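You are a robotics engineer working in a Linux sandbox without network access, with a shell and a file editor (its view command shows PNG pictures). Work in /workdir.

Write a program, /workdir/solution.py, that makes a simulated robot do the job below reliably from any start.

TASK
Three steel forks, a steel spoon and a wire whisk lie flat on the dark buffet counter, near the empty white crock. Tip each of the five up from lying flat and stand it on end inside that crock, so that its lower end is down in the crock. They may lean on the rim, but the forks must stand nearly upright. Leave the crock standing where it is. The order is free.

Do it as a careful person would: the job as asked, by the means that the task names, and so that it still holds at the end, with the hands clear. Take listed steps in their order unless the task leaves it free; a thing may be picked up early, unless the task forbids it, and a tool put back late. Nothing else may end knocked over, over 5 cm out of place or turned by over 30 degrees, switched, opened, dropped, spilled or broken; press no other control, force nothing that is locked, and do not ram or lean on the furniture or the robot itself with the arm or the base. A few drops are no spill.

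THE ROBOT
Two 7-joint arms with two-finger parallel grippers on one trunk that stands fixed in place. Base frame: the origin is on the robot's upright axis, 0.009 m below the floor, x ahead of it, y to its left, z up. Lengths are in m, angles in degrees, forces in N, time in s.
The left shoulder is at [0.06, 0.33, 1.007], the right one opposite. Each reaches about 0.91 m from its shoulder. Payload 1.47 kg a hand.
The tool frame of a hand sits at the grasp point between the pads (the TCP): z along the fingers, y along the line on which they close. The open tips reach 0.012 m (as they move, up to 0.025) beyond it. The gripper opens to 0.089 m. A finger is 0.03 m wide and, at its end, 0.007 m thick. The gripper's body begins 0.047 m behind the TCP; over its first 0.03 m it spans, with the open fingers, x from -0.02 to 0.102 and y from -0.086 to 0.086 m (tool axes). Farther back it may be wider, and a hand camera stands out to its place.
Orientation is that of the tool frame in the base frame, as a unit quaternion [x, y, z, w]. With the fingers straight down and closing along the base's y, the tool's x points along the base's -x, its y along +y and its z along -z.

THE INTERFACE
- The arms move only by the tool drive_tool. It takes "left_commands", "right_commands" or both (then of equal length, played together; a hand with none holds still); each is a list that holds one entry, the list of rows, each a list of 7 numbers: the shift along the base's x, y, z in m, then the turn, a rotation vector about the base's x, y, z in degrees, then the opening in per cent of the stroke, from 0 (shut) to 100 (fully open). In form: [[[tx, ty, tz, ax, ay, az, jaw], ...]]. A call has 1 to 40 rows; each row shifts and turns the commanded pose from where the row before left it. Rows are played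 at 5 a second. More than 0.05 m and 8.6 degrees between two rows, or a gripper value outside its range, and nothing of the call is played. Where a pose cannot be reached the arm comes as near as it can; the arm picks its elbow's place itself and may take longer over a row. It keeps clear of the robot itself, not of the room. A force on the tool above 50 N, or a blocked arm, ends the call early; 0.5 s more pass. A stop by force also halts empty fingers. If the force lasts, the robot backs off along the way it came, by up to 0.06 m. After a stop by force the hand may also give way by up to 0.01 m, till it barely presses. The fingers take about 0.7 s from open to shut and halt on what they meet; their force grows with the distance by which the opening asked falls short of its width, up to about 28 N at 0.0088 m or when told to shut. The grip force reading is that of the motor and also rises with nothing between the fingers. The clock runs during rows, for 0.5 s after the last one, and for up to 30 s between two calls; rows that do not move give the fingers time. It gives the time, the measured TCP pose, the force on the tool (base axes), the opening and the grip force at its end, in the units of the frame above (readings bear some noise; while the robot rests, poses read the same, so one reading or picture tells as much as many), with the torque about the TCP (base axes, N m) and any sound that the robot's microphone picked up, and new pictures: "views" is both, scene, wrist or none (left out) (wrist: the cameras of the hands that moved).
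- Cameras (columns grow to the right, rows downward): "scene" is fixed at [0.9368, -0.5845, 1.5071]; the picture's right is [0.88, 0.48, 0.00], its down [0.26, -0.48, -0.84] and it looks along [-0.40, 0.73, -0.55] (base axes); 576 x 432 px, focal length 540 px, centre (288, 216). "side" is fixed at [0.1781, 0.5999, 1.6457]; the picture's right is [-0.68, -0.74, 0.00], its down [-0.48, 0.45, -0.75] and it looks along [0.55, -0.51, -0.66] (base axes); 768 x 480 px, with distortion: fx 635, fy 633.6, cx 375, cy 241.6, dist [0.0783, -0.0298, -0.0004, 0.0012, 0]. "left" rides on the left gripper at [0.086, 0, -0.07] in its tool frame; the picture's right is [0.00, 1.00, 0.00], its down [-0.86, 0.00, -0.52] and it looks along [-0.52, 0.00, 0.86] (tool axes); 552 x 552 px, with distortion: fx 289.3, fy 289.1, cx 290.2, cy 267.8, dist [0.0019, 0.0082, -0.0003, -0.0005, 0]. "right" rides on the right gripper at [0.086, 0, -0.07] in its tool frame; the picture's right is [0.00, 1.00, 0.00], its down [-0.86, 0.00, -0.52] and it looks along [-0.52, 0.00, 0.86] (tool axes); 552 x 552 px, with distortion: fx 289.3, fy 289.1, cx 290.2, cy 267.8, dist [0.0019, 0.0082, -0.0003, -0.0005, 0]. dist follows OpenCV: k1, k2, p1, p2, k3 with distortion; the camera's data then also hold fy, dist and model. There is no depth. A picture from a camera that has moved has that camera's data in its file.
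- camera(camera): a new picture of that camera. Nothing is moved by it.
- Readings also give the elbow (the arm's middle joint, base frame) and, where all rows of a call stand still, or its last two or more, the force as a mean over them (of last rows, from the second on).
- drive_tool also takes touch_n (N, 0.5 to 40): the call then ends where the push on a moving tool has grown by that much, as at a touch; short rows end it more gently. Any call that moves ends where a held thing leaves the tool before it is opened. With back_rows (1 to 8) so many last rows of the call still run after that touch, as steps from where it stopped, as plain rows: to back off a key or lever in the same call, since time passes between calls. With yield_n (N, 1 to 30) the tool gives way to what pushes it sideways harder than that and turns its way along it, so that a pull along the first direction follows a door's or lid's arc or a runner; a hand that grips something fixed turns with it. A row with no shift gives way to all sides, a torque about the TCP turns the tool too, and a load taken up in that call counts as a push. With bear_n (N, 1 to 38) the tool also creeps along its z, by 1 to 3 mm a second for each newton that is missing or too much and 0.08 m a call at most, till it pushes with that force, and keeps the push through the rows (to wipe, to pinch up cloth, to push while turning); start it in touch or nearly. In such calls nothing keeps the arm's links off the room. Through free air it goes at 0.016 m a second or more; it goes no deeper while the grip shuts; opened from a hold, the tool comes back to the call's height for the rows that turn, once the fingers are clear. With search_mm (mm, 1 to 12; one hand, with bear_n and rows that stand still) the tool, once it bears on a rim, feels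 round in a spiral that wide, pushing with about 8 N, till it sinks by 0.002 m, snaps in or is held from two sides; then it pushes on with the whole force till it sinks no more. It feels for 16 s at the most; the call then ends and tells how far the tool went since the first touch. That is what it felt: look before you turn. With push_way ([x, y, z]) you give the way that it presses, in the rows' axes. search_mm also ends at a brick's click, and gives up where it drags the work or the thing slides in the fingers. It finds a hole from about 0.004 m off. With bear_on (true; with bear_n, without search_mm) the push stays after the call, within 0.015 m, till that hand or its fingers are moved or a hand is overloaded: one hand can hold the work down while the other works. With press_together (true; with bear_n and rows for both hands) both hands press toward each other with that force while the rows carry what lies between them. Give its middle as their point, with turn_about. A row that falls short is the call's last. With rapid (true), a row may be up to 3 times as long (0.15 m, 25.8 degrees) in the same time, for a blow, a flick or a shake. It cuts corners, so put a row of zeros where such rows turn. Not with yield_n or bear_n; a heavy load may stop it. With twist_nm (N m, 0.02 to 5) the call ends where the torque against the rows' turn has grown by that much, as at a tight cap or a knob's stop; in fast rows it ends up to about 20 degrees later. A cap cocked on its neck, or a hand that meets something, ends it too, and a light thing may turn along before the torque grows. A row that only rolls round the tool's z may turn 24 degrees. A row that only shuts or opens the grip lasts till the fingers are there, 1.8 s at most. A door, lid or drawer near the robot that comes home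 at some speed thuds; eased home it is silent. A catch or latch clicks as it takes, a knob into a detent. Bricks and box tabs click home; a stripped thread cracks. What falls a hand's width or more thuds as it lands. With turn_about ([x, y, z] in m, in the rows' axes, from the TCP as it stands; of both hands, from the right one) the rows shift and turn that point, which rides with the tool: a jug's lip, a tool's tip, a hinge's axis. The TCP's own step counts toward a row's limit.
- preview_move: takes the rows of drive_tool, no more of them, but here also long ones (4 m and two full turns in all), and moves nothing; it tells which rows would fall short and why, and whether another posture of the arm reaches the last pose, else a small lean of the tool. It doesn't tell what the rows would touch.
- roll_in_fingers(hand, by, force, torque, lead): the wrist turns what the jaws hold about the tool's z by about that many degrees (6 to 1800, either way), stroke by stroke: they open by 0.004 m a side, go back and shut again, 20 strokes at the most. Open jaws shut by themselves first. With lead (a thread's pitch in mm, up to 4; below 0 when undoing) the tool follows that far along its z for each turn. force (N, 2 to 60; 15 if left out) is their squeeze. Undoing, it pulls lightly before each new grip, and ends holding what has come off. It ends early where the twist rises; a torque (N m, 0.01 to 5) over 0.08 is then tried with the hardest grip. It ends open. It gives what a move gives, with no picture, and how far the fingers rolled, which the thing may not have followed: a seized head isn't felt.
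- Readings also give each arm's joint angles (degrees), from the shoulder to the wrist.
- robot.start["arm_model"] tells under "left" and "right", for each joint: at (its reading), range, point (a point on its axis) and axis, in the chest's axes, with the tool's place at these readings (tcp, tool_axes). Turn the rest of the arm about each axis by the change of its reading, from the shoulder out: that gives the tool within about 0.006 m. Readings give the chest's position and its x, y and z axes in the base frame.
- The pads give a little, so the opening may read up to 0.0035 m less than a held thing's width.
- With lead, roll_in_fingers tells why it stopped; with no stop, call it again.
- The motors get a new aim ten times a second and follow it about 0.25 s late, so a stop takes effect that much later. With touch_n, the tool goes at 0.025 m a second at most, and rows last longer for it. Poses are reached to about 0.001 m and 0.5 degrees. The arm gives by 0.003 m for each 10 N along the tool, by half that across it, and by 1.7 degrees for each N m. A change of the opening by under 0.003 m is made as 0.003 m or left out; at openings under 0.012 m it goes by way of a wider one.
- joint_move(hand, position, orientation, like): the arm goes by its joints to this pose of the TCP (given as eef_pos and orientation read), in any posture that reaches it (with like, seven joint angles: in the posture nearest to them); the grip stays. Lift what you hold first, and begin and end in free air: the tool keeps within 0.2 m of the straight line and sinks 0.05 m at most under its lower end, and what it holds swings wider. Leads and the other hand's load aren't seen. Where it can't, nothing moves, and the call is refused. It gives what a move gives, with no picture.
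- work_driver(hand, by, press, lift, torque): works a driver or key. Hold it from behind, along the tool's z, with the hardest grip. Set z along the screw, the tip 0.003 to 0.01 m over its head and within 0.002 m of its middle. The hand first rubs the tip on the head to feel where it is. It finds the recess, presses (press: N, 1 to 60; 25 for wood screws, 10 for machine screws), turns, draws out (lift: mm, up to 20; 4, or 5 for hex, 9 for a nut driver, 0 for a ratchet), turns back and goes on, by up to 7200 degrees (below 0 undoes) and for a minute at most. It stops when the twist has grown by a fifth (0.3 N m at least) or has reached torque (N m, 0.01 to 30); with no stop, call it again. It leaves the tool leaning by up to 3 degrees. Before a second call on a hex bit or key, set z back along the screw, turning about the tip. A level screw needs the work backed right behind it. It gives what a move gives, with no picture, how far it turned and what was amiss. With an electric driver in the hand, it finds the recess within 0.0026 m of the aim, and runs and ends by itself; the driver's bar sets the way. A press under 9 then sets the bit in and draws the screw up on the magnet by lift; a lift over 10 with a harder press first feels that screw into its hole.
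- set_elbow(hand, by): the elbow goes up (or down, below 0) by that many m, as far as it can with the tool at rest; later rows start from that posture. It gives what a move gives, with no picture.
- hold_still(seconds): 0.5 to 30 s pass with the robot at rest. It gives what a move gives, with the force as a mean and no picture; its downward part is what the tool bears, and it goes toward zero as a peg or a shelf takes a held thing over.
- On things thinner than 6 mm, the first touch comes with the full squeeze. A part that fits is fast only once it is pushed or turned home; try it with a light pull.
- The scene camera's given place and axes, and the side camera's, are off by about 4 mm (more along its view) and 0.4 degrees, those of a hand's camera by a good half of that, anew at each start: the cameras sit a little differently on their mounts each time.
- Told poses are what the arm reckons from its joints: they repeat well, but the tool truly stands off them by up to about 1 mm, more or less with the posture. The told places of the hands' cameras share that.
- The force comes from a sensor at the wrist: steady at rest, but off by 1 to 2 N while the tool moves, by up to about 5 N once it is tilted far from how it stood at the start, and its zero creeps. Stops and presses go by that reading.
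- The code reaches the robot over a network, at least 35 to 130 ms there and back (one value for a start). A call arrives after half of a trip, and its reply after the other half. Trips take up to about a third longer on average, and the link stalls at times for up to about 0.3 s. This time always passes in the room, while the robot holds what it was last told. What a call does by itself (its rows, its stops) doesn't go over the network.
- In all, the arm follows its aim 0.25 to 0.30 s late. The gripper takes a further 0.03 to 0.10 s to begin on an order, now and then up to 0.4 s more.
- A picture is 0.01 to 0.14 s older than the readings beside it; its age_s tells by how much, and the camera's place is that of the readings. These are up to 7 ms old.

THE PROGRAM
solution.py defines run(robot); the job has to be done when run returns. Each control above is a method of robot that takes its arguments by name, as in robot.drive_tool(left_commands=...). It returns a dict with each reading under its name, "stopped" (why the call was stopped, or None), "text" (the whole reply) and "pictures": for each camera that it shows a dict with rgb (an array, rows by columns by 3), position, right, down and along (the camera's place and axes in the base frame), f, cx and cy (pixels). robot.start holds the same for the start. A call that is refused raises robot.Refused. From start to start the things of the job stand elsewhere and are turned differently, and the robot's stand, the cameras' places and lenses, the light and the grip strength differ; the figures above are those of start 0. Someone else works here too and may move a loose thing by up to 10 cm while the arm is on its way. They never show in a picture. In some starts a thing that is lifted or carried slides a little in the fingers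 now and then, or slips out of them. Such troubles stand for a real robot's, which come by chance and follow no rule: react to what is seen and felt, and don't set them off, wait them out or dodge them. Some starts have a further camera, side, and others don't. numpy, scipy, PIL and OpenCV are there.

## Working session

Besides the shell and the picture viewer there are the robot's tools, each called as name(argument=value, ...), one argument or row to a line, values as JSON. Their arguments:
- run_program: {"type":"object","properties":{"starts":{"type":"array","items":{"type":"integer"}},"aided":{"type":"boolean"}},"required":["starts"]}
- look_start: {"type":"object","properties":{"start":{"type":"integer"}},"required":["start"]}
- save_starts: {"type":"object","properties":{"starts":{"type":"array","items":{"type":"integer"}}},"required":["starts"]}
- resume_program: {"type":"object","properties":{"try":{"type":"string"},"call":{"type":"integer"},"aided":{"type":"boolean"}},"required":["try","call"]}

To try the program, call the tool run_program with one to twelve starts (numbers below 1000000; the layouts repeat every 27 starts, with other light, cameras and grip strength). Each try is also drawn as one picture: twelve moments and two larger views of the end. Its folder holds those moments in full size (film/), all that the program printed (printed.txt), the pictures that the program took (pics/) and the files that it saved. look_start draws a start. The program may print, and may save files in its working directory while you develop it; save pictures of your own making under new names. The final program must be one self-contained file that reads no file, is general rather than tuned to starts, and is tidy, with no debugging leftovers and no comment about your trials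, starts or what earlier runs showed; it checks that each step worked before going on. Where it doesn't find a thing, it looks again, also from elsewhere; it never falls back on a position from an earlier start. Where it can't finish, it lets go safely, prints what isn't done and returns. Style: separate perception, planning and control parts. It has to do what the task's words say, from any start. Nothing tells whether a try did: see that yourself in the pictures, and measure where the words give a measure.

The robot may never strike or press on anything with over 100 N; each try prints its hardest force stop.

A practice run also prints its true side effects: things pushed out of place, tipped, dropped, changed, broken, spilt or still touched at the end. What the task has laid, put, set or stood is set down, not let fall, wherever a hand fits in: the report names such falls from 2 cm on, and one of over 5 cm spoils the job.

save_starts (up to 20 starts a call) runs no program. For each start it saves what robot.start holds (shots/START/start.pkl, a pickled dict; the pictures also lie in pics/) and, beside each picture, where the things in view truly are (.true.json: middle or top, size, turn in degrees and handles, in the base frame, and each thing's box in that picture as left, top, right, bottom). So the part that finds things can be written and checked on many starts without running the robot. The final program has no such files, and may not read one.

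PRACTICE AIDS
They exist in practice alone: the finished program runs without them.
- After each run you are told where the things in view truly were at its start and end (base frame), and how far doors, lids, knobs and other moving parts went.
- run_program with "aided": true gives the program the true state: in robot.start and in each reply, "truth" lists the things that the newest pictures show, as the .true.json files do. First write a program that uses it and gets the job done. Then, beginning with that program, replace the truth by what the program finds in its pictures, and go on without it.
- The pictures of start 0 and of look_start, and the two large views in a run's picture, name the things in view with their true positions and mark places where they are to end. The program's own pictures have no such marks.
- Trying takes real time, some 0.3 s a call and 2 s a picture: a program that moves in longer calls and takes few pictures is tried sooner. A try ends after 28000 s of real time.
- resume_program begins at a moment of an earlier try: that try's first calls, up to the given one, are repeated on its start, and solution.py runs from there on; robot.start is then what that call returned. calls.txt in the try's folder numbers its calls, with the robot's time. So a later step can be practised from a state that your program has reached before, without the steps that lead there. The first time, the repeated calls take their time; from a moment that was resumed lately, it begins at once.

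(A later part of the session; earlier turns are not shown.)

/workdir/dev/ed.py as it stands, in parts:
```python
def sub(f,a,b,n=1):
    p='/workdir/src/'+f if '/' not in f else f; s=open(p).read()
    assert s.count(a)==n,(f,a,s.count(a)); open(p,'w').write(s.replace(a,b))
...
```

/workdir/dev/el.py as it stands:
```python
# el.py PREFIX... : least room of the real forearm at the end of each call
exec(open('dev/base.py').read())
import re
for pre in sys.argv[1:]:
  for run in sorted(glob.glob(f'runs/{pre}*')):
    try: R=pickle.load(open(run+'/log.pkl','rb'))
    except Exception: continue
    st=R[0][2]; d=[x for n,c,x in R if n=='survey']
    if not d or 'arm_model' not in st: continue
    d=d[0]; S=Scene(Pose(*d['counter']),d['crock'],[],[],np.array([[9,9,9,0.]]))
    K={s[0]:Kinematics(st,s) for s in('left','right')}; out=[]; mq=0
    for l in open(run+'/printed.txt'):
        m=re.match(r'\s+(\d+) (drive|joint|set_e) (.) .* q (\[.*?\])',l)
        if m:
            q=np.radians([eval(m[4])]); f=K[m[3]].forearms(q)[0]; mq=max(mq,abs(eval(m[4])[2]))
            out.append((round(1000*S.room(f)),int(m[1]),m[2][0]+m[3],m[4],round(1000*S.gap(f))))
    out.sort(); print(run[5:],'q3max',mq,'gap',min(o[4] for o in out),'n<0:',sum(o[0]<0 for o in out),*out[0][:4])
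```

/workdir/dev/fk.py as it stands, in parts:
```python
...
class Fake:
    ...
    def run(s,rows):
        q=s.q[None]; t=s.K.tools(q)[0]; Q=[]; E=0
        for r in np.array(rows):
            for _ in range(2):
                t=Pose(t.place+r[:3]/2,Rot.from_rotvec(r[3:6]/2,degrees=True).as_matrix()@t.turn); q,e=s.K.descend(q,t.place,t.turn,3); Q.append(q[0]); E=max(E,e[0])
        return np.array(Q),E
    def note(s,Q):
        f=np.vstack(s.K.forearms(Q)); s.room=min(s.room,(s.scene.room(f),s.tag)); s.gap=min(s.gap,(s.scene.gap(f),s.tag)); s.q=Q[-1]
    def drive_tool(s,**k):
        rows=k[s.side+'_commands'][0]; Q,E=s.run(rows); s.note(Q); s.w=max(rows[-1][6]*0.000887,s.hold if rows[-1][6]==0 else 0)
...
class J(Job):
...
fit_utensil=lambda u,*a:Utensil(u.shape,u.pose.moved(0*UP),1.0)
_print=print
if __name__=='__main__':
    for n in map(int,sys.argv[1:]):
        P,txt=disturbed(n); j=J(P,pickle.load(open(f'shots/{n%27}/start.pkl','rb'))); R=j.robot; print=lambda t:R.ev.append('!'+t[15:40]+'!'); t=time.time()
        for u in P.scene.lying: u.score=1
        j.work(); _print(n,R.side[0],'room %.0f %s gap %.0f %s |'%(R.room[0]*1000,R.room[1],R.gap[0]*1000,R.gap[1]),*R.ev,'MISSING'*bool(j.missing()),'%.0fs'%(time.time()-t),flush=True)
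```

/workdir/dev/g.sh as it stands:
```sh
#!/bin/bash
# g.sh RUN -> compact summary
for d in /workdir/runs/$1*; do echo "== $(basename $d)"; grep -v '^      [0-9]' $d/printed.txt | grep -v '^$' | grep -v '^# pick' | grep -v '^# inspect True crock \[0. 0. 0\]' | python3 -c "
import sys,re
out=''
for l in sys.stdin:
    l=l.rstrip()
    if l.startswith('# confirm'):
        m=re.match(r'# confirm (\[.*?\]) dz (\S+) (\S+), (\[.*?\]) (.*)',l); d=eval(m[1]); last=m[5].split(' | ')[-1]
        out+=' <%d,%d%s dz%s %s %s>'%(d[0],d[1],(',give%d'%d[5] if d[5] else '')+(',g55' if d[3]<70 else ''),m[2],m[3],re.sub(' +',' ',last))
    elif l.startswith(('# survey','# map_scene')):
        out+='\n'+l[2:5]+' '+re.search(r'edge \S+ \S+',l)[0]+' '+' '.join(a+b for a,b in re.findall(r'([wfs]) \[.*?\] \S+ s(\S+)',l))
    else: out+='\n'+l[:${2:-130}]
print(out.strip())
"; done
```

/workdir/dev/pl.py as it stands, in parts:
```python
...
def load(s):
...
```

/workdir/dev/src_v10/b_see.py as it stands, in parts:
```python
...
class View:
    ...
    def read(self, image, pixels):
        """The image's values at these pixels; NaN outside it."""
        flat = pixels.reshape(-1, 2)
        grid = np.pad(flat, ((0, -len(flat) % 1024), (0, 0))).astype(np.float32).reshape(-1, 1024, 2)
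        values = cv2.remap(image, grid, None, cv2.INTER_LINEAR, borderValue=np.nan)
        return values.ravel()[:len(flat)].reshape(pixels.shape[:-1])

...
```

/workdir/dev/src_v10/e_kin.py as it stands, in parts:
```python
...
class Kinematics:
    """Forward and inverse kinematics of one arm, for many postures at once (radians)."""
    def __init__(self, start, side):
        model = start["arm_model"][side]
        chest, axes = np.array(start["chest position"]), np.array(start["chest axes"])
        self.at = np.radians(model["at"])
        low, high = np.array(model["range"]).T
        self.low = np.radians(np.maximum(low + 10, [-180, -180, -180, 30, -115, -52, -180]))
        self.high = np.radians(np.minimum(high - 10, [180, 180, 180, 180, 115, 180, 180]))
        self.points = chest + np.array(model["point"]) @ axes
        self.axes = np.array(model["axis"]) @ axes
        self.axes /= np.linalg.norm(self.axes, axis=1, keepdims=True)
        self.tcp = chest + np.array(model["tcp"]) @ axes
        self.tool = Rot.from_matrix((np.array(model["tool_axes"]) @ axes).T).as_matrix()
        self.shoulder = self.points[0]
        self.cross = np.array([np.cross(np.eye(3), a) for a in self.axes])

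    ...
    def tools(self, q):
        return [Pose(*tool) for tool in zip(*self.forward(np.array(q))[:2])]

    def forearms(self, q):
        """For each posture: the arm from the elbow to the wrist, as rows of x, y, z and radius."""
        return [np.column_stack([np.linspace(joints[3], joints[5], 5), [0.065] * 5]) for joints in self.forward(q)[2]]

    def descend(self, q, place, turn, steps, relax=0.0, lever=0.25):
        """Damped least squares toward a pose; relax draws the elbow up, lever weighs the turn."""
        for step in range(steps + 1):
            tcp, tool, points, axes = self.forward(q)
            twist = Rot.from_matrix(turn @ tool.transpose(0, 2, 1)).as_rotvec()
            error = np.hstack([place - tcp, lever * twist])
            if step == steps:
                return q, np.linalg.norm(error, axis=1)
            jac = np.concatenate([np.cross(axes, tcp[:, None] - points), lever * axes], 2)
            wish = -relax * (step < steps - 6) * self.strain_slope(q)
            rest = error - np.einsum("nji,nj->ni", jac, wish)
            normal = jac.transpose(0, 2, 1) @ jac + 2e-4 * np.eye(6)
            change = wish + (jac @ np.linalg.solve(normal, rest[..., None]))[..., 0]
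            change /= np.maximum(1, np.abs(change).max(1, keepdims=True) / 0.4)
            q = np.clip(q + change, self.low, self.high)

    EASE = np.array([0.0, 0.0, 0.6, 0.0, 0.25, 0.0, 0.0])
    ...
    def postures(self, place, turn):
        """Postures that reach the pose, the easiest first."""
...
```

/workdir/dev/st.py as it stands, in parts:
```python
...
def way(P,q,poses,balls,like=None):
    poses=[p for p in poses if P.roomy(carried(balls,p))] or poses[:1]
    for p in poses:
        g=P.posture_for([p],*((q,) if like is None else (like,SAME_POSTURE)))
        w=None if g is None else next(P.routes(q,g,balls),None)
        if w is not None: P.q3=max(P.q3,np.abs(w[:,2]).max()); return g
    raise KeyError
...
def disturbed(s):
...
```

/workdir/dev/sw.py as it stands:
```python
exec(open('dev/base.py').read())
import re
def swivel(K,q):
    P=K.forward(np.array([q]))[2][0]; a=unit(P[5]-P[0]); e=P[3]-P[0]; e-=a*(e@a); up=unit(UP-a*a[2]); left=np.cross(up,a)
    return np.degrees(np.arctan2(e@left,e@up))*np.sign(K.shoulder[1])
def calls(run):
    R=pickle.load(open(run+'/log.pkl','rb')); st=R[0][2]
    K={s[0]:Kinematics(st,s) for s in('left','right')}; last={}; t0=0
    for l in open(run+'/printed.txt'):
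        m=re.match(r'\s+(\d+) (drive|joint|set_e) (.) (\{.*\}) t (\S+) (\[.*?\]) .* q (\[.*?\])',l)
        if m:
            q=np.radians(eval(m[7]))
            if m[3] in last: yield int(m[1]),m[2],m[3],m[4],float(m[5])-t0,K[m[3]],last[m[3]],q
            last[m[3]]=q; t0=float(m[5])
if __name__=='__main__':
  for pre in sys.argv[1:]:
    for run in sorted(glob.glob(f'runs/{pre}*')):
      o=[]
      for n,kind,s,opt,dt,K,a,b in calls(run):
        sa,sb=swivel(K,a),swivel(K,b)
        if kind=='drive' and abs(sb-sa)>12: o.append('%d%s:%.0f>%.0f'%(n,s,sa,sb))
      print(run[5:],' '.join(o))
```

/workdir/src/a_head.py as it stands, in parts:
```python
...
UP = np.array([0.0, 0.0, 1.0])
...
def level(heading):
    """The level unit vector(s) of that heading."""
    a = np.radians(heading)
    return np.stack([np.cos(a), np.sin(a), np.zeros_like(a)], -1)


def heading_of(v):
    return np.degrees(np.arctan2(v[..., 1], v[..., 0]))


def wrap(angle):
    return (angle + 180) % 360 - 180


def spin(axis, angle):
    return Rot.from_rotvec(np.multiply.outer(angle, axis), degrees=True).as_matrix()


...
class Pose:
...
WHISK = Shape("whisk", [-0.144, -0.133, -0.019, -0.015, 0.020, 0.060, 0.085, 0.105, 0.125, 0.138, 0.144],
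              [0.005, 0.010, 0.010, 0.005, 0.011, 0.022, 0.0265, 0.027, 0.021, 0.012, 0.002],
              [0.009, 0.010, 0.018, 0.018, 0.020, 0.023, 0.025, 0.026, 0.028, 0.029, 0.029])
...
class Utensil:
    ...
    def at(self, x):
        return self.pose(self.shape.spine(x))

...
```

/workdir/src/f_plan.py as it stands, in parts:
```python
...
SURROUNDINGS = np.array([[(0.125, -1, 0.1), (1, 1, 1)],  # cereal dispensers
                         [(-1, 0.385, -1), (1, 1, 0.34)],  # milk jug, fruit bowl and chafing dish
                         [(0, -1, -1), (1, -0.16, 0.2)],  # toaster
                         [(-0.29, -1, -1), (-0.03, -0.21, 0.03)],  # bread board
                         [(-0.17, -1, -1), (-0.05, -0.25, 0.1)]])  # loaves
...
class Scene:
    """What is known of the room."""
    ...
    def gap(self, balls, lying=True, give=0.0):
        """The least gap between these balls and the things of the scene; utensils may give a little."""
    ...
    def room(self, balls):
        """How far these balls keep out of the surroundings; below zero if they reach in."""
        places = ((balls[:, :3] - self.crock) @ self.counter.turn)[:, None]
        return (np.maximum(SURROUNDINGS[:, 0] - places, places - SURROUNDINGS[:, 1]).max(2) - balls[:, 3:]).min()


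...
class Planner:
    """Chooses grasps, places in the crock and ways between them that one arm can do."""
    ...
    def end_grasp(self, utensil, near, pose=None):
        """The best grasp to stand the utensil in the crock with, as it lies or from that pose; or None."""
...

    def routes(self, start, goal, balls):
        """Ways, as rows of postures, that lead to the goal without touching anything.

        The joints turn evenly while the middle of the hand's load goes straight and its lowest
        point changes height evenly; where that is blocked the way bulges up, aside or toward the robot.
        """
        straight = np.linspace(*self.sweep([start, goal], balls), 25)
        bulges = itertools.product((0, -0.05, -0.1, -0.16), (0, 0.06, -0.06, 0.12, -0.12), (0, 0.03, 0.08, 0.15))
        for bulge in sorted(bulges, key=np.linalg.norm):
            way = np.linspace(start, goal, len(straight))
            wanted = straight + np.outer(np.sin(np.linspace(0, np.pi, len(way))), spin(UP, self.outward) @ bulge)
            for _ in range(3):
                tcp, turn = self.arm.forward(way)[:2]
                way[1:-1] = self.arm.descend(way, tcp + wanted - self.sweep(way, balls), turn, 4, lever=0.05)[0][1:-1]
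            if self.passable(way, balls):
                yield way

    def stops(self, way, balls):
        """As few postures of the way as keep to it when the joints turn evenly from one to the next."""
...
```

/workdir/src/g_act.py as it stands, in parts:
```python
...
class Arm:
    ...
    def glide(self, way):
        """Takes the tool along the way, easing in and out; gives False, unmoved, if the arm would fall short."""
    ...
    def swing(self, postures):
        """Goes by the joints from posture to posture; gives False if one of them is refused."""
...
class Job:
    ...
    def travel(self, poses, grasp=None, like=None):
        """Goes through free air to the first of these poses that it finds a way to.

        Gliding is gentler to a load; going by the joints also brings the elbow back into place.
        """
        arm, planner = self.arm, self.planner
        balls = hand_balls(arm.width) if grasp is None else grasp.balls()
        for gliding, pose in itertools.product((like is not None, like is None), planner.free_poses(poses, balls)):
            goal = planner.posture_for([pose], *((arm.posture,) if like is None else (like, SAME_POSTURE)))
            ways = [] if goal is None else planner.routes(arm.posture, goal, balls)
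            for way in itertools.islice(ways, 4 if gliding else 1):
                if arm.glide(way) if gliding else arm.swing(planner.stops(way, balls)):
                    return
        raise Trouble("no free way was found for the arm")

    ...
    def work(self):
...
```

```bash
cd /workdir && export OMP_NUM_THREADS=1 OPENBLAS_NUM_THREADS=1 && ls runs | tail -20 && python3 dev/el.py 052 053 047 048 && python3 dev/sw.py 052 053 && dev/g.sh 052 && dev/g.sh 053
```

```text
050_start1121
051_start1134
051_start1135
051_start1136
051_start1137
051_start1138
051_start1139
051_start1140
051_start1141
051_start1142
051_start1143
051_start1144
051_start1145
052_start1136
053_start1065
053_start1067
053_start1068
053_start1077
053_start1084
053_start1136
052_start1136 q3max 101 gap 84 n<0: 5 -59 69 dl [-72, 66, 78, 114, -77, -11, 3]
053_start1065 q3max 44 gap 74 n<0: 0 26 89 dl [-17, 23, 3, 114, -50, -36, 33]
053_start1067 q3max 97 gap 90 n<0: 0 64 5 jl [-1, 30, 15, 52, 56, 84, -77]
053_start1068 q3max 70 gap 71 n<0: 0 32 69 dl [-39, 14, 4, 126, -57, -42, 34]
053_start1077 q3max 36 gap 77 n<0: 0 38 70 dl [-34, 23, 12, 115, -56, -36, 33]
053_start1084 q3max 87 gap 96 n<0: 0 40 85 dr [-25, 30, 20, 88, 9, 94, -149]
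053_start1136 q3max 72 gap 85 n<0: 2 -50 208 dl [-71, 61, 72, 112, -73, -16, 4]
047_start1061 q3max 104 gap 77 n<0: 0 53 5 jl [-3, 23, 11, 62, 60, 84, -81]
047_start1062 q3max 101 gap 76 n<0: 0 58 140 dl [-43, 37, 38, 78, 36, 68, 106]
047_start1063 q3max 44 gap 80 n<0: 0 53 129 dl [-30, 26, 38, 85, 37, 58, 97]
047_start1064 q3max 103 gap 79 n<0: 0 55 93 dl [-61, 15, 32, 130, -49, -37, 23]
047_start1065 q3max 82 gap 88 n<0: 3 -36 108 dl [-50, 74, 76, 81, 54, 43, -119]
047_start1066 q3max 48 gap 90 n<0: 0 63 72 dl [-32, 24, 19, 118, -43, -34, 21]
047_start1067 q3max 97 gap 99 n<0: 0 65 5 jl [-1, 30, 15, 50, 56, 85, -76]
047_start1068 q3max 145 gap 75 n<0: 0 59 142 dl [-67, 46, 72, 96, 4, 39, 113]
047_start1080 q3max 51 gap 115 n<0: 1 -22 73 dl [-45, 37, 51, 110, -17, -21, -16]
047_start1107 q3max 51 gap 118 n<0: 1 -18 73 dl [-44, 37, 51, 109, -15, -20, -18]
048_start1069 q3max 72 gap 65 n<0: 0 36 96 dl [-54, 20, 25, 121, -52, -35, 26]
048_start1070 q3max 43 gap 76 n<0: 0 101 29 dl [27, 39, -8, 78, 5, 65, 22]
048_start1071 q3max 92 gap 75 n<0: 0 50 129 dl [-62, 21, 34, 124, -49, -35, 20]
048_start1072 q3max 49 gap 74 n<0: 0 58 75 dl [2, 6, -20, 140, -41, -43, 25]
048_start1073 q3max 60 gap 77 n<0: 0 97 128 dl [-34, 13, 17, 96, 51, 63, 88]
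048_start1074 q3max 58 gap 85 n<0: 0 54 66 dl [-21, 20, 15, 108, 34, 22, -57]
048_start1075 q3max 42 gap 82 n<0: 0 10 73 dl [-31, 22, 18, 119, -49, -35, 25]
048_start1076 q3max 96 gap 81 n<0: 0 63 214 jl [16, 20, -32, 95, -107, -42, 95]
048_start1077 q3max 113 gap 68 n<0: 0 35 73 dl [-34, 22, 11, 116, -54, -36, 32]
048_start1078 q3max 135 gap 78 n<0: 0 61 119 dl [-17, 30, 0, 80, 57, 77, 97]
048_start1079 q3max 75 gap 78 n<0: 0 25 74 dl [-37, 16, 15, 126, -51, -39, 28]
048_start1084 q3max 88 gap 95 n<0: 0 36 50 dr [-22, 31, 16, 90, 10, 90, -149]
052_start1136 69l:5>63 98l:-15>-31 220l:5>19
053_start1065 116l:7>25 121l:25>1 130l:2>16
053_start1067 37r:-2>-28 46r:-29>-0 64r:9>-11 87r:-6>-52 123r:-0>-14 210r:-16>0
053_start1068 62l:-5>9 91l:-5>15 182l:10>-26 205l:2>-16 214l:-19>-1
053_start1077 23l:11>-5 174l:1>14
053_start1084 76r:-18>-0 90r:10>-11 99r:-10>9 138r:-10>-50 166r:-6>27
053_start1136 183l:0>53 208l:0>56 233l:-3>16 235l:16>28
== 052_start1136
sur edge 0.25 -4 w0.71 f0.89 s0.88 f0.86 f0.79 <-45,-40 dz-3 0.9 s[ 0 -2 -1] t81>
# LEANT ['the left forearm leant on something, up to 104 N']
# LEANT ['the left forearm leant on something, up to 129 N']
Looking again: stopped in row 1 (left hand): the arm was blocked (forearm on something outside); the commanded pose is now the mea
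# LEANT ['the left forearm leant on something, up to 55 N']
# LEANT ['the left forearm leant on something, up to 32 N']
# LEANT ['the left forearm leant on something, up to 30 N']
sur edge 0.25 -4 w0.70 f0.89 f0.87 f0.80 <44,40 dz-9 0.62 w[ -9 -13 1] t90> <125,-50 dz-2 0.73 f[ 2 -3 -1] t99> <-180,0 dz-3 0.86 f[ 2 -1 -1] t99> <-125,50 dz-2 0.91 f[ 2 1 -1] t99>
All five stand in the crock
== 053_start1065
sur edge 0.25 -3 w0.73 s0.88 f0.82 f0.81 f0.77
Looking again: the spoon did not come up with the fingers
sur edge 0.25 -3 w0.72 f0.83 f0.82 f0.77 s0.69 <-45,-40 dz-1 0.89 s[ 0 0 -1] t80> <45,0 dz2 0.61 w[-2 -8 -4] t81> <125,-50 dz-0 0.87 f[ 0 2 -1] t101> <-180,0 dz-1 0.73 f[-1 -1 -2] t99> <-125,50 dz1 0.85 f[ 3 0 -2] t99>
All five stand in the crock
== 053_start1067
sur edge 0.247 -52 w0.79 f0.86 f0.85 s0.81 f0.80 <-45,-40 dz-1 0.91 s[-2 2 -1] t84> <45,-40 dz-10 0.65 w[ -6 -20 5] t105> <180,10 dz-2 0.86 f[ 2 -2 0] t99> <-136,20 dz-0 0.9 f[ 2 -3 0] t100>
Looking again: the fork is no longer where it was
sur edge 0.247 -52 f0.88 <174,40,give33 dz-1 0.6 f[2 1 0] t100>
All five stand in the crock
== 053_start1068
sur edge 0.248 6 w0.67 s0.83 f0.81 f0.80 f0.74 <-45,-40 dz-1 0.91 s[-4 2 -2] t85>
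# inspect False crock [0. 0. 0] score 0.67 shift [ 0.  2. -2] turn [-0. -4.  0] err [ 2 -1 -4] t89 <45,0 dz-3 0.66 w[-3 -9 2] t76>
Looking again: the fork is no longer where it was
sur edge 0.248 6 f0.86 f0.82 f0.75 <125,-50 dz-2 0.8 f[ 0 -1 -1] t98> <-180,-10 dz-2 0.91 f[ 1 -1 -1] t100> <-125,50 dz0 0.81 f[ 2 0 -1] t100>
All five stand in the crock
== 053_start1077
sur edge 0.25 -4 w0.72 s0.90 f0.88 f0.87 f0.74 <-45,-40 dz-2 0.9 s[-1 1 -3] t81>
# inspect False crock [0. 0. 0] score 0.73 shift [ 3.  2. -0] turn [ 0. -1.  2] err [-1  2 -4] t87 <45,0 dz0 0.65 w[ 1 -4 -4] t79> <125,-50 dz-1 0.6 f[-1 0 -3] t98> <-180,-10 dz-2 0.91 f[ 1 0 -2] t101>
Looking again: the fork is no longer where it was
sur edge 0.25 -4 f0.86 <-125,50 dz-2 0.7 f[ 1 3 -3] t99>
All five stand in the crock
== 053_start1084
sur edge 0.25 -38 w0.75 f0.87 f0.84 s0.80 f0.79
Looking again: the spoon is no longer where it was
sur edge 0.25 -38 w0.75 f0.84 f0.83 s0.82 f0.80
Looking again: the spoon did not come up with the fingers
sur edge 0.25 -38 w0.74 f0.89 f0.87 f0.82 s0.82 <-45,-40 dz0 0.9 s[-2 1 -1] t81> <45,-40 dz-3 0.6 w[ -7 -12 -1] t89> <125,-50 dz1 0.75 f[ 1 0 -1] t98> <-180,-10 dz1 0.78 f[ 0 0 -2] t98> <-136,20 dz2 0.81 f[-2 3 -2] t98>
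All five stand in the crock
== 053_start1136
sur edge 0.25 -4 w0.68 f0.89 s0.88 f0.86 f0.79 <-45,-40 dz-2 0.91 s[ 0 -2 -1] t82>
Looking again: the whisk is no longer where it was
sur edge 0.25 -4 w0.67 f0.90 f0.86 f0.80
Looking again: the fingers came down on something
sur edge 0.25 -4 w0.67 f0.88 f0.86 f0.83
Looking again: the fingers came down on something
sur edge 0.25 -4 w0.69 f0.85 f0.83 f0.82
Looking again: the fingers came down on something
sur edge 0.25 -4 w0.67 f0.90 f0.87 f0.80
Looking again: the fingers came down on something
sur edge 0.25 -4 w0.65 f0.88 f0.85 f0.83
sur edge 0.25 -4 w0.73 f0.89 f0.86 f0.80
# LEANT ['the left forearm leant on something, up to 35 N']
Looking again: stopped in row 17 (left hand): the arm was blocked (forearm on something outside); the commanded pose is now the me
sur edge 0.25 -4 w0.73 f0.89 f0.86 f0.80
# LEANT ['the left forearm leant on something, up to 51 N']
# LEANT ['the left forearm leant on something, up to 50 N']
Looking again: the arm fell short
sur edge 0.25 -4 w0.66 f0.88 f0.86 f0.83 <45,-40 dz2 0.62 w[ -3 -12 -2] t89> <125,-50 dz-2 0.76 f[ 1 -2 -1] t100> <-180,0 dz-2 0.89 f[ 3 0 -1] t100> <-125,50 dz-2 0.84 f[ 2 1 -1] t99>
All five stand in the crock
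```

```bash
cd /workdir && export OMP_NUM_THREADS=1 OPENBLAS_NUM_THREADS=1 && python3 - <<'E'
s=open('dev/fk.py').read()
s=s.replace("""    for n in map(int,sys.argv[1:]):
        P,txt=disturbed(n); j=J(P,pickle.load(open(f'shots/{n%27}/start.pkl','rb')));""","""    for n in sys.argv[1:]:
        P,st=setup(n); j=J(P,st);""")
s=s.replace("_print=print\n","""_print=print
def setup(n):
    if n.isdigit(): n=int(n); return disturbed(n)[0],pickle.load(open(f'shots/{n%27}/start.pkl','rb'))
    if n[0]=='j':
        n=int(n[1:]); P=load(n%27); R=np.random.default_rng(n); sc=P.scene; dz=R.uniform(-.012,.012)
        for u in sc.lying: u.pose=Pose(u.pose.place+[*R.normal(0,0.003,2),dz],spin(UP,R.normal(0,1))@u.pose.turn)
        sc.crock=sc.crock+[*R.normal(0,0.002,2),dz]; h=heading_of(sc.counter.turn[:,0])+R.normal(0,1); sc.counter=Pose(sc.crock-0.25*level(h),spin(UP,h))
        return P,pickle.load(open(f'shots/{n%27}/start.pkl','rb'))
    n,_,i=n.partition(':'); L=pickle.load(open(f'runs/{n}/log.pkl','rb')); st=L[0][2]; d=[x for a,c,x in L if a=='survey'][int(i or 0)]
    k=min((Kinematics(st,a) for a in('left','right')),key=lambda k:np.linalg.norm(k.shoulder-d['crock']))
    U=lambda l:[Utensil(SH[a],Pose(p,t),s) for a,p,t,s in l]
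    return Planner(k,Scene(Pose(*d['counter']),d['crock'],U(d['lying']),U(d['standing']),np.array([[9,9,9,0.1]]))),st
""")
s=s.replace("s.q=Q[-1]\n","s.q=Q[-1]; s.q3=max(getattr(s,'q3',(0,'')),(round(np.degrees(np.abs(Q[:,2]).max())),s.tag))\n")
s=s.replace("R.gap[1]),*R.ev","R.gap[1]),'q3',*R.q3,'|',*R.ev")
open('dev/fk.py','w').write(s)
E
(python3 dev/fk.py 052_start1136 053_start1136:6 053_start1136:7 047_start1065 047_start1080 j2 j29 j56 j83 > /tmp/a.txt & python3 dev/fk.py j110 j137 j164 j0 j27 j54 j12 j39 j66 > /tmp/b.txt; wait); cat /tmp/a.txt /tmp/b.txt; grep -E '^ +(6[3-9]|70|71) ' runs/052_start1136/printed.txt | cut -c1-220
```

```text
052_start1136 l room 49 C gap 24 C.ins.low | q3 51 C.ins.low | s S C f F f F J:F.ins J:F.ins J:F.ins f F  7s
053_start1136:6 l room 3 C gap 40 C.ins.low | q3 44 C | C f F f F J:F.ins J:F.ins J:F.ins f F  6s
053_start1136:7 l room 3 C gap 40 C.ins.low | q3 44 C | C f F f F J:F.ins J:F.ins J:F.ins f F  6s
047_start1065 l room 22 C gap 67 C.ins.low | q3 47 peer | s S C f F f F J:F.ins J:F.ins J:F.ins f F  7s
047_start1080 l room -14 C gap 66 C.ins.low | q3 67 C | s S C J:C.ins J:C.ins f F f F f F  26s
j2 l room 61 C gap 70 C.ins.low | q3 31 peer | s S C f F f F J:F.ins J:F.ins J:F.ins f F  6s
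j29 l room 63 C gap 70 C.ins.low | q3 115 peer | s S C f F f F J:F.ins J:F.ins J:F.ins f F  7s
j56 l room 58 C gap 70 C.ins.low | q3 115 peer | s S C f F f F f F  6s
j83 l room 67 C gap 70 C.ins.low | q3 32 peer | s S C f F f F J:F.ins J:F.ins J:F.ins f F  6s
j110 l room 52 C gap 70 C.ins.low | q3 65 F | s S C f F f F f F SHORT6:F  6s
j137 l room 68 C gap 70 C.ins.low | q3 61 F | s S C f F f F f F  6s
j164 l room 61 C gap 71 C.ins.low | q3 116 peer | s S C f F f F J:F.ins J:F.ins J:F.ins f F  7s
j0 l room -10 C gap 66 C.ins.low | q3 61 C | s S C J:C.ins J:C.ins f F f F f F  20s
j27 l room -12 C gap 66 C.ins.low | q3 65 C | s S C J:C.ins J:C.ins f F f F f F  24s
j54 l room -5 C gap 72 C.ins.low | q3 50 C | s S C f F f F f F  17s
j12 l room 33 C gap 67 C.ins.low | q3 77 F | s S C f F f F f F  6s
j39 l room 32 C gap 66 C.ins.low | q3 45 peer | s S C f F f F f F  7s
j66 l room 25 C gap 66 C.ins.low | q3 47 peer | s S C f F f F J:F.ins J:F.ins J:F.ins f F  7s
      63 drive l {'views': 'wrist'} t 132.3 [0.7526, 0.3955, 0.9462] F [-0.1, 0.2, 0.2] w 0.0888 q [-11, 41, 8, 65, -1, 65, -21]  
      64 drive l {} t 134.3 [0.7527, 0.3955, 0.9468] F [0.2, -0.1, 0.2] w 0.062 q [-11, 41, 8, 65, -1, 65, -21]  
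      65 drive l {'touch_n': 3} t 137.4 [0.7504, 0.3939, 0.8851] F [0.3, -0.5, 0.5] w 0.062 q [-11, 42, 7, 73, -2, 56, -21]  
      66 drive l {} t 138.8 [0.7505, 0.3938, 0.8855] F [0.4, -0.3, 0.5] w 0.0436 q [-11, 42, 7, 73, -2, 56, -21]  
      67 drive l {} t 140.0 [0.7503, 0.3939, 0.8893] F [-0.2, -0.1, 0.1] w 0.0436 q [-11, 42, 7, 73, -1, 56, -21]  
      69 drive l {} t 144.2 [0.7028, 0.2809, 1.0658] F [-6.1, -14.1, 8.5] w 0.0436 q [-72, 66, 78, 114, -77, -11, 3]  stopped in row 16 (left hand): the arm was blocked (forearm on something outside); the com
      71 drive l {} t 146.1 [0.719, 0.3257, 1.1086] F [-3.8, -3.3, 18.6] w 0.0432 q [-73, 62, 78, 108, -79, -13, 1]  stopped in row 1 (left hand): the arm was blocked (forearm on something outside); the comm
```

```bash
cd /workdir && export OMP_NUM_THREADS=1 OPENBLAS_NUM_THREADS=1 && cat > /tmp/t.py <<'E'
import sys
sys.argv=sys.argv[:1]
exec(open('dev/fk.py').read())
np.set_printoptions(precision=3,suppress=True,linewidth=160)
P,st=setup('052_start1136'); j=J(P,st); R=j.robot
old=Fake.drive_tool
def dt(s,**k):
    r=old(s,**k)
    if s.tag=='C': _print(len(k['left_commands'][0]),np.array(r['left_eef_pos']),np.round(r['left_joint angles']))
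    return r
Fake.drive_tool=dt
for u in P.scene.lying: u.score=1
j.work()
rows=pickle.load(open('runs/052_start1136/rows.pkl','rb'))
for n,side,k,q0,q1,stp,dt_ in rows:
    if n==69:
        R.q=np.radians(q0['_joint angles']); Q,E=R.run(k['left_commands'][0]); _print(np.round(np.degrees(Q[::4]))); _print(R.K.tools(Q[-1:])[0].place,[round(1000*P.scene.room(f)) for f in R.K.forearms(Q[::4])])
E
python3 /tmp/t.py
```

```text
16 [0.752 0.395 0.946] [-11.  41.   8.  65.  -1.  65. -21.]
3 [0.752 0.395 0.946] [-11.  41.   8.  65.  -1.  65. -21.]
4 [0.752 0.395 0.886] [-11.  43.   7.  72.  -1.  56. -22.]
3 [0.752 0.395 0.886] [-11.  43.   7.  72.  -1.  56. -22.]
3 [0.752 0.395 0.89 ] [-11.  43.   7.  72.  -1.  57. -22.]
14 [0.736 0.404 1.042] [-45.  32.  34. 118. -30. -43.   1.]Traceback (most recent call last):
  File "/tmp/t.py", line 14, in <module>
    rows=pickle.load(open('runs/052_start1136/rows.pkl','rb'))
                     ~~~~^^^^^^^^^^^^^^^^^^^^^^^^^^^^^^^^^^^^
FileNotFoundError: [Errno 2] No such file or directory: 'runs/052_start1136/rows.pkl'
```

```bash
cd /workdir && ls runs/052_start1136 runs/053_start1136; ls runs/*/rows.pkl | head -30; sed -n 66,72p runs/052_start1136/calls.txt | cut -c1-400
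```

```text
runs/052_start1136:
calls.txt
film
film.png
log.pkl
pics
printed.txt
solution.py

runs/053_start1136:
calls.txt
film
film.png
log.pkl
pics
printed.txt
pv.pkl
rows.pkl
solution.py
runs/053_start1065/rows.pkl
runs/053_start1067/rows.pkl
runs/053_start1068/rows.pkl
runs/053_start1077/rows.pkl
runs/053_start1084/rows.pkl
runs/053_start1136/rows.pkl
66 138.8 s drive_tool
67 140.0 s drive_tool
68 140.3 s preview_move
69 144.2 s drive_tool
70 144.9 s preview_move
71 146.1 s drive_tool
72 146.8 s drive_tool
```

```bash
cd /workdir && export OMP_NUM_THREADS=1 OPENBLAS_NUM_THREADS=1 && cat > /tmp/t.py <<'E'
import sys
sys.argv=sys.argv[:1]
exec(open('dev/fk.py').read())
np.set_printoptions(precision=3,suppress=True,linewidth=160)
P,st=setup('053_start1136:6'); j=J(P,st); R=j.robot
rows=pickle.load(open('runs/053_start1136/rows.pkl','rb'))
for n,side,k,q0,q1,stp,dt_ in rows:
    if n in(183,208):
        R.q=np.radians(q0['_joint angles']); Q,E=R.run(k['left_commands'][0]); _print(np.round(np.degrees(Q[::3]))); _print(q0['_eef_pos'],R.K.tools(Q[-1:])[0].place,[round(1000*P.scene.room(f)) for f in R.K.forearms(Q[::3])], q1)
        t=R.K.tools(Q[-1:])[0]; _print(np.degrees(P.arm.postures(t.place,t.turn)).round(), heading_of(t.turn[:,2])-P.outward)
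E
python3 /tmp/t.py
```

```text
[[ -3.  51.  -0.  56.   6.  64. -34.]
 [ -1.  47.  -2.  64.   5.  57. -31.]
 [  3.  40.  -6.  77.   2.  45. -24.]
 [  9.  34. -12.  89.  -3.  31. -14.]
 [ 14.  28. -17.  99.  -8.  18.  -7.]
 [ 16.  24. -20. 108. -10.   4.  -4.]
 [ -1.  20.  -1. 114.  -8.  -8. -12.]
 [-29.  22.  26. 118. -18. -18. -11.]
 [-47.  28.  42. 118. -33. -26.  -5.]
 [-60.  40.  54. 115. -53. -28.   2.]
 [-68.  54.  65. 111. -72. -22.   9.]
 [-70.  64.  71. 106. -93. -16.  23.]]
[0.7862, 0.349, 0.8899] [0.718 0.323 1.042] [119, 129, 146, 160, 162, 155, 144, 120, 81, 22, -30, -55] {'_joint angles': [-69.8, 57.9, 71.1, 114.2, -64.6, -17.6, -1.9], '_eef_pos': [0.7179, 0.3047, 1.0472], '_orientation': [0.734, -0.224, 0.617, 0.172], '_elbow': [0.196, 0.5541, 1.1478]}
[[ -43.   38.   29.  103.  -75.  -47.   33.]
 [ -45.   39.   32.  103.  -76.  -45.   33.]
 [ -75.   68.   79.  118.  -46.  -12.  -27.]
 [ -23.   14.   15.  114.  114.   46. -135.]
 [ -23.   14.   14.  114.  114.   46. -135.]
 [ -23.   14.   14.  114.  114.   46. -135.]
 [ -24.   14.   16.  114.  114.   46. -135.]
 [ -76.   69.   85.  122.  -13.  -12.  -59.]] -19.913025544475015
[[ -3.  52.  -1.  55.   6.  64. -35.]
 [ -1.  47.  -2.  63.   5.  57. -31.]
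 [  3.  40.  -6.  76.   2.  45. -24.]
 [  9.  34. -12.  88.  -3.  31. -15.]
 [ 15.  28. -18.  99.  -8.  18.  -7.]
 [ 17.  24. -20. 107. -10.   4.  -4.]
 [ -0.  20.  -2. 114.  -8.  -8. -12.]
 [-28.  22.  26. 117. -18. -18. -11.]
 [-46.  28.  41. 118. -33. -27.  -5.]
 [-59.  39.  53. 115. -53. -29.   2.]
 [-67.  53.  63. 110. -73. -23.  11.]
 [-68.  60.  67. 104. -94. -21.  28.]]
[0.7861, 0.3496, 0.889] [0.719 0.323 1.043] [118, 129, 146, 160, 163, 156, 145, 120, 83, 25, -25, -42] {'_joint angles': [-70.7, 60.8, 71.7, 111.9, -73.1, -16.1, 4.0], '_eef_pos': [0.7172, 0.3127, 1.0465], '_orientation': [0.731, -0.226, 0.621, 0.173], '_elbow': [0.1939, 0.5621, 1.136]}
[[ -43.   39.   29.  102.  -76.  -47.   35.]
 [ -44.   39.   31.  102.  -77.  -46.   34.]
 [ -24.   14.   15.  114.  113.   46. -134.]
 [ -23.   14.   14.  114.  113.   46. -134.]
 [ -23.   14.   14.  114.  113.   46. -134.]
 [ -25.   14.   16.  114.  113.   46. -135.]
 [ -75.   69.   81.  119.  -41.  -11.  -34.]
 [ -76.   70.   86.  122.  -10.  -11.  -63.]] -20.380364954532954
```

```bash
cd /workdir && export OMP_NUM_THREADS=1 OPENBLAS_NUM_THREADS=1 && python3 - <<'E'
exec(open('/workdir/dev/ed.py').read())
sub('e_kin.py','''        low, high = np.array(model["range"]).T
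''','''        low, high = np.array(model["range"]).T
        self.range = np.radians(low), np.radians(high)
''')
sub('e_kin.py','''steps, relax=0.0, lever=0.25):''','''steps, relax=0.0, lever=0.25, bounds=None):''')
sub('e_kin.py','''            q = np.clip(q + change, self.low, self.high)
''','''            q = np.clip(q + change, *(bounds or (self.low, self.high)))

    def follow(self, way):
        """The postures that the arm picks by itself when only its tool is led along the way."""
        taken = [way[:1]]
        for tool in self.tools(way[1:]):
            taken.append(self.descend(taken[-1], tool.place, tool.turn, 3, bounds=self.range)[0])
        return np.vstack(taken)
''')
sub('f_plan.py','''    def routes(self, start, goal, balls):''','''    def glidable(self, way):
        """Whether the forearm still keeps clear if the elbow is left to stray, and strays a third more."""
        planned, taken = (np.vstack(self.arm.forearms(postures)) for postures in (way, self.arm.follow(way)))
        meant, feared = (min(self.scene.gap(balls), self.scene.room(balls))
                         for balls in (planned, taken + (taken - planned) / 3))
        return feared > min(0.01, meant - 0.01)

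    def routes(self, start, goal, balls):''')
sub('g_act.py','''            for way in itertools.islice(ways, 4 if gliding else 1):
                if arm.glide(way) if gliding else arm.swing(planner.stops(way, balls)):
                    return
''','''            if gliding:
                arrived = any(planner.glidable(way) and arm.glide(way) for way in itertools.islice(ways, 4))
            else:
                arrived = any(arm.swing(planner.stops(way, balls)) for way in itertools.islice(ways, 1))
            if arrived:
                return
''')
s=open('dev/fk.py').read()
s=s.replace("_print=print\n","""_print=print
_gl=Planner.glidable
def gl(s,w):
    r=_gl(s,w)
    if not r: R.ev+=['~'+R.tag]*(R.ev[-1:]!=['~'+R.tag])
    return r
Planner.glidable=gl
""")
open('dev/fk.py','w').write(s)
E
dev/b.sh; (python3 dev/fk.py 0 1 2 3 4 5 6 7 8 9 10 11 12 13 053_start1136:6 053_start1136:7 > /tmp/a.txt & python3 dev/fk.py 14 15 16 17 18 19 20 21 22 23 24 25 26 047_start1080 > /tmp/b.txt; wait); cat /tmp/a.txt /tmp/b.txt
```

```text
1637 solution.py
0 l room 26 C gap 69 C.ins.low | q3 32 C.ins | s S C ~C f F f F f F  21s
1 l room 29 F.ins.low gap 99 W | q3 46 peer | s S W f F f F f F  8s
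2 l room 22 C gap 70 C.ins.low | q3 118 peer | s S C f F f F f F  7s
3 l room 26 C gap 71 C.ins.low | q3 52 peer | s S C f F f F f F  7s
4 r room 40 s gap 94 C | q3 88 peer | f s S w C F f F f F  19s
5 l room 34 F.ins.low gap 81 F | q3 33 peer | s S W f F f F f F  7s
6 l room 70 peer gap 74 F | q3 81 f | s S W f F f F f F  7s
7 l room 105 C gap 71 C.ins.low | q3 38 F.ins.low | s S C f F f F f F  7s
8 r room 75 s gap 60 f | q3 90 C.ins.low | s S C f F f F f F  9s
9 l room 82 C gap 68 C.ins.low | q3 47 peer | s S C f F f F f F  6s
10 l room 49 peer gap 85 W | q3 111 peer | s S W f F f F SHORT12:F.ins.low f F  7s
11 l room 55 C gap 72 C.ins.low | q3 79 F | s S C f F f F f F  7s
12 l room 26 C gap 67 C.ins.low | q3 47 peer | s S C f F f F f F  7s
13 l room 46 C gap 70 C.ins.low | q3 84 C | s S C ~C f F f F J:F.ins J:F.ins J:F.ins f F  8s
053_start1136:6 l room 3 C gap 40 C.ins.low | q3 44 C | C f F f F J:F.ins J:F.ins J:F.ins f F  6s
053_start1136:7 l room 3 C gap 40 C.ins.low | q3 44 C | C f F f F J:F.ins J:F.ins J:F.ins f F  6s
14 r room 81 S.ins.low gap 93 C | q3 79 C.ins.low | s S w C f F f F f F  32s
15 l room 26 C gap 70 C.ins.low | q3 143 peer | s S C f F f F f F  7s
16 l room 43 C gap 71 C.ins.low | q3 98 F | s S C f F f F f F  7s
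17 l room 105 F.ins.low gap 75 F | q3 50 F.ins.low | s S W f F f F f F  7s
18 l room 51 C gap 74 C.ins.low | q3 136 peer | s S C f F f F f F  7s
19 l room 55 C gap 67 C.ins.low | q3 76 peer | s S C f F f F f F  7s
20 l room 96 s gap 73 F | q3 47 peer | s S W f F f F f F  7s
21 l room 60 W gap 77 F | q3 41 F | s S W f F f F J:F.ins J:F.ins J:F.ins f F  7s
22 l room 12 C gap 70 C.ins.low | q3 47 peer | s S C f F f F f F  7s
23 l room 61 peer gap 68 C.ins.low | q3 105 F | s S C f F f F SHORT10:F.ins.low f F J:F.ins J:F.ins J:F.ins J:F.ins J:F.ins J:F.ins  7s
24 l room 39 C gap 71 C.ins.low | q3 29 F | s S C f F f F f F  6s
25 l room 79 F.ins.low gap 75 F | q3 53 F | s S W f F f F f F  6s
26 l room 22 C gap 67 C.ins.low | q3 58 s | s S C f F f F J:F.ins J:F.ins J:F.ins f F  7s
047_start1080 l room 26 C gap 69 C.ins.low | q3 35 F.ins | s S C ~C f F f F f F  25s
```

```bash
cd /workdir && export OMP_NUM_THREADS=1 OPENBLAS_NUM_THREADS=1 && cat > /tmp/t.py <<'E'
import sys
sys.argv=sys.argv[:1]
exec(open('dev/fk.py').read())
np.set_printoptions(precision=3,suppress=True,linewidth=160)
P,st=setup('053_start1136:7'); j=J(P,st); R=j.robot
w=[u for u in P.scene.lying if u.shape is WHISK][0]
q=np.radians([-3,51,0,56,6,64,-34]); g=P.end_grasp(w,q); P.scene.lying.remove(w)
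for way in itertools.islice(P.routes(q,np.radians([-43,38,29,103,-75,-47,33]),g.balls()),4):
    T=P.arm.follow(way); _print(P.glidable(way),np.degrees(T[-1]).round(),P.scene.room(np.vstack(P.arm.forearms(T))),P.scene.room(np.vstack(P.arm.forearms(way))))
import cProfile,pstats
P,st=setup('0'); j=J(P,st); R=j.robot
for u in P.scene.lying: u.score=1
cProfile.run('j.work()','/tmp/p'); pstats.Stats('/tmp/p').sort_stats('cumtime').print_stats(22)
E
python3 /tmp/t.py | cut -c1-130 | grep -v '^$'
```

```text
False [-71.  64.  72. 108. -85. -16.  14.] -0.05679654491207853 -0.008525182026645706
False [-74.  69.  77. 114. -66. -11.  -9.] -0.06811066116028364 -0.008525182026645706
False [-67.  56.  64. 106. -86. -24.  22.] -0.033143789183360195 -0.008525182026645706
False [-74.  68.  76. 111. -77. -12.   3.] -0.0667486272784572 -0.008525182026645706
Mon Jan  4 23:50:58 2027    /tmp/p
         33753080 function calls (33734759 primitive calls) in 27.283 seconds
   Ordered by: cumulative time
   List reduced from 366 to 22 due to restriction <22>
   ncalls  tottime  percall  cumtime  percall filename:lineno(function)
        1    0.000    0.000   27.288   27.288 {built-in method builtins.exec}
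        1    0.000    0.000   27.287   27.287 <string>:1(<module>)
        1    0.000    0.000   27.287   27.287 <string>:1529(work)
        9    0.000    0.000   27.058    3.006 <string>:1506(advance)
        9    0.000    0.000   19.135    2.126 <string>:959(next_step)
       37    0.050    0.001   18.736    0.506 <string>:1006(insertion)
     5502    2.596    0.000   18.592    0.003 <string>:598(descend)
       16    0.000    0.000   17.949    1.122 <string>:882(end_grasp)
       32    0.000    0.000   17.948    0.561 <string>:890(<genexpr>)
       40    0.000    0.000   17.948    0.449 <string>:889(<genexpr>)
      759    0.027    0.000   15.710    0.021 <string>:778(posture_for)
       12    0.000    0.000   11.044    0.920 <string>:921(standing_step)
    72197    6.588    0.000    8.911    0.000 <string>:579(forward)
      759    0.018    0.000    8.770    0.012 <string>:632(postures)
        4    0.000    0.000    8.090    2.022 <string>:926(shifting_step)
        5    0.000    0.000    6.826    1.365 <string>:39(stand)
        5    0.000    0.000    6.826    1.365 <string>:1474(stand)
       36    0.001    0.000    5.817    0.162 <string>:1252(travel)
       46    0.000    0.000    5.077    0.110 {built-in method builtins.any}
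       61    0.001    0.000    4.321    0.071 <string>:1263(<genexpr>)
     8571    0.204    0.000    3.617    0.000 <string>:686(gap)
    27111    0.063    0.000    3.528    0.000 <string>:655(utensil_balls)
```

```bash
cd /workdir && export OMP_NUM_THREADS=1 OPENBLAS_NUM_THREADS=1 && cat > /tmp/t.py <<'E'
import sys
mode=sys.argv[1]; sys.argv=sys.argv[:1]
exec(open('dev/fk.py').read())
if mode=='old': SURROUNDINGS[1,0]=(-0.65,0.4,-1); Planner.glidable=lambda s,w:True
_ins=J.insert
def ins(s,g,p):
    u=p.standing; hi=u.at(-u.shape.foot)
    R.ev.append('<%.0f,%.0f'%(wrap(heading_of(hi-s.scene.crock)-s.planner.outward),heading_of(p.way_in[1].turn[:,2])-s.planner.outward)+(' st%.2f z%s'%(g.station,np.round(g.held.pose.turn.T[:,2],2)) if u.shape is WHISK else '')+'>'); return _ins(s,g,p)
J.insert=ins
for n in range(27):
    P,st=setup(str(n)); j=J(P,st); R=j.robot; t=time.time()
    for u in P.scene.lying: u.score=1
    j.work(); _print(n,*[e for e in R.ev if e[0] in '<w'],flush=True)
E
(python3 /tmp/t.py old > /tmp/a.txt & python3 /tmp/t.py new > /tmp/b.txt; wait); diff /tmp/a.txt /tmp/b.txt
```

```text
(no output)
```

```bash
cd /workdir && export OMP_NUM_THREADS=1 OPENBLAS_NUM_THREADS=1 && head -5 /tmp/a.txt; (timeout 560 python3 dev/fk.py $(seq 27 2 80) > /tmp/a.txt & timeout 560 python3 dev/fk.py $(seq 28 2 80) > /tmp/b.txt; wait); cat /tmp/a.txt /tmp/b.txt | sort -n | sed 's/\(J:F.ins \)\+/J:F.ins /g' | cut -c1-170
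```

```text
0 <-45,-20> <45,-0 st0.04 z[ 0.  0. -1.]> <-180,-0> <-121,20> <137,-30>
1 <-45,-40> <44,40 st-0.04 z[-0.62 -0.   -0.79]> <125,-50> <-180,0> <-125,50>
2 <-45,-40> <45,-0 st0.04 z[ 0.  0. -1.]> <125,-50> <180,0> <-125,50>
3 <-45,-40> <45,0 st0.04 z[ 0.  0. -1.]> <125,-50> <-180,0> <-125,50>
4 <-45,-40> w <45,-40 st0.04 z[ 0.17  0.27 -0.95]> <125,-50> <-180,-10> <-136,20>
27 l room 28 C gap 123 C.ins.low | q3 36 s | s s S C ~C f F f F f F  20s
28 l room 39 F.ins.low gap 109 W | q3 44 f | s S W f F f F f F  7s
29 l room 78 s gap 128 F | q3 118 peer | s S W f F f F f F  7s
30 l room 7 C gap 71 C.ins.low | q3 52 peer | s S C f F f F f F  6s
31 r room 41 W.ins.low gap 127 W | q3 34 peer | f s S W F f F f F  8s
32 l room 34 F.ins.low gap 75 F | q3 37 peer | s S W f F f F f F  6s
33 l room 26 W gap 115 W | q3 113 peer | s S W f F f F f F  6s
34 l room 75 s gap 71 C.ins.low | q3 40 s | s S C f F f F f F  7s
35 r room 47 W.ins.low gap 61 f | q3 61 S | s S w W f F f F f F  10s
36 l room 87 F.ins.low gap 67 C.ins.low | q3 47 peer | s S C f F f F f F  6s
37 l room 4 C gap 73 C.ins.low | q3 111 peer | s S C f F f F SHORT12:F.ins.low f F  6s
38 l room 98 F.ins.low gap 73 F | q3 79 F | s S W f F f F f F  6s
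39 l room 26 C gap 23 C.ins.low | q3 47 peer | s S C ~C f F f F f F  8s
40 l room 1 C.ins gap 33 C.ins.low | q3 76 f | s S C f F f F J:F.ins f F  8s
41 r room 16 f gap 113 f | q3 80 F | s S C f F f F f F  8s
42 l room 36 C gap 69 C.ins.low | q3 143 peer | s S C f F f F f F  6s
43 l room 96 F.ins.low gap 73 F | q3 98 F | s S W f F f F f F  6s
44 l room 104 F.ins.low gap 78 F | q3 38 S | s S W F f F f F  6s
45 l room 41 F gap 73 F | q3 91 F | s S W F f F f F  6s
46 l room 3 C gap 67 C.ins.low | q3 76 peer | s S C f F f F f F  7s
47 l room 27 W gap 73 F | q3 47 peer | s S W f F f F f F  6s
48 l room 75 F.ins.low gap 77 F | q3 41 F | s S W f F f F J:F.ins f F  7s
49 l room 28 C gap 70 C.ins.low | q3 47 peer | s S C f F f F f F  7s
50 l room 41 F gap 74 C.ins.low | q3 84 F | s S C f F f F SHORT10:F.ins.low f F ~F  6s
51 l room 0 C gap 71 C.ins.low | q3 73 F | s S C f F f F f F  6s
52 l room 79 F.ins.low gap 75 F | q3 53 F | s S W f F f F f F  6s
53 l room 70 peer gap 73 F | q3 58 s | s S W f F f F J:F.ins f F  7s
54 l room 41 C gap 118 s | q3 28 C.ins | s S C f F f F f F  18s
55 l room 7 C gap 28 C.ins.low | q3 46 peer | s S C f F f F f F  7s
56 l room 44 C gap 26 C.ins.low | q3 118 peer | s S C F f F f F  6s
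57 l room 58 peer gap 74 C.ins.low | q3 74 S | s S C f F f F f F  6s
58 r room 40 s gap 93 C | q3 87 peer | f s S w C F F f F  24s
59 l room 1 C gap 74 C.ins.low | q3 116 peer | s S C ~C f F f F f F  6s
60 l room 70 peer gap 74 F | q3 81 f | s S W f F f F f F  6s
61 l room 33 C gap 71 C.ins.low | q3 48 F | s S C f F f F f F  6s
62 r room -15 C.ins.low gap 60 f | q3 59 S | s S w C f F f F f F  12s
63 l room 70 C gap 70 C.ins.low | q3 47 peer | s S C f F f F f F  6s
64 l room 48 peer gap 93 W | q3 111 peer | s S W f F f F SHORT7:F.ins.low f F  6s
65 l room 98 F.ins.low gap 73 F | q3 79 F | s S W f F f F f F  6s
66 l room 44 C.ins.low gap 105 C.ins.low | q3 47 peer | s S C ~C J:C J:C J:C J:C J:C f F f F f F  13s
67 l room 23 W gap 102 F | q3 79 f | s s S W f F f F J:F.ins f F SHORT4:F  8s
68 r room 81 S.ins.low gap 90 C | q3 52 F.ins.low | s S C f F f F f F  8s
69 l room 15 W gap 87 F | q3 143 peer | s S W f F f F f F  6s
70 l room 41 W gap 73 F | q3 98 F | s S W f F f F f F  6s
71 l room 92 C gap 75 F | q3 63 F | s S C f F f F f F  6s
72 l room 91 peer gap 73 C.ins.low | q3 136 peer | s S C f F f F f F  6s
73 l room 68 F.ins.low gap 110 W | q3 89 F | s S W f F f F f F  6s
74 l room 97 F.ins.low gap 73 F | q3 47 peer | s S W f F f F f F  6s
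75 l room 71 C gap 75 C.ins.low | q3 41 F | s S C f F f F J:F.ins f F  6s
76 l room 43 C gap 65 C.ins.low | q3 44 f | s S C F f F J:F.ins f F  6s
77 l room 61 peer gap 97 S | q3 105 F | s S W f F f F SHORT10:F.ins.low f F J:F.ins  7s
78 l room 75 C gap 73 F | q3 122 F | s S C F ~F f F f F  6s
79 l room 79 F.ins.low gap 66 C.ins.low | q3 53 F | s S C f F f F f F  6s
80 l room 10 C gap 73 C.ins.low | q3 58 s | s S C f F f F J:F.ins f F  7s
```

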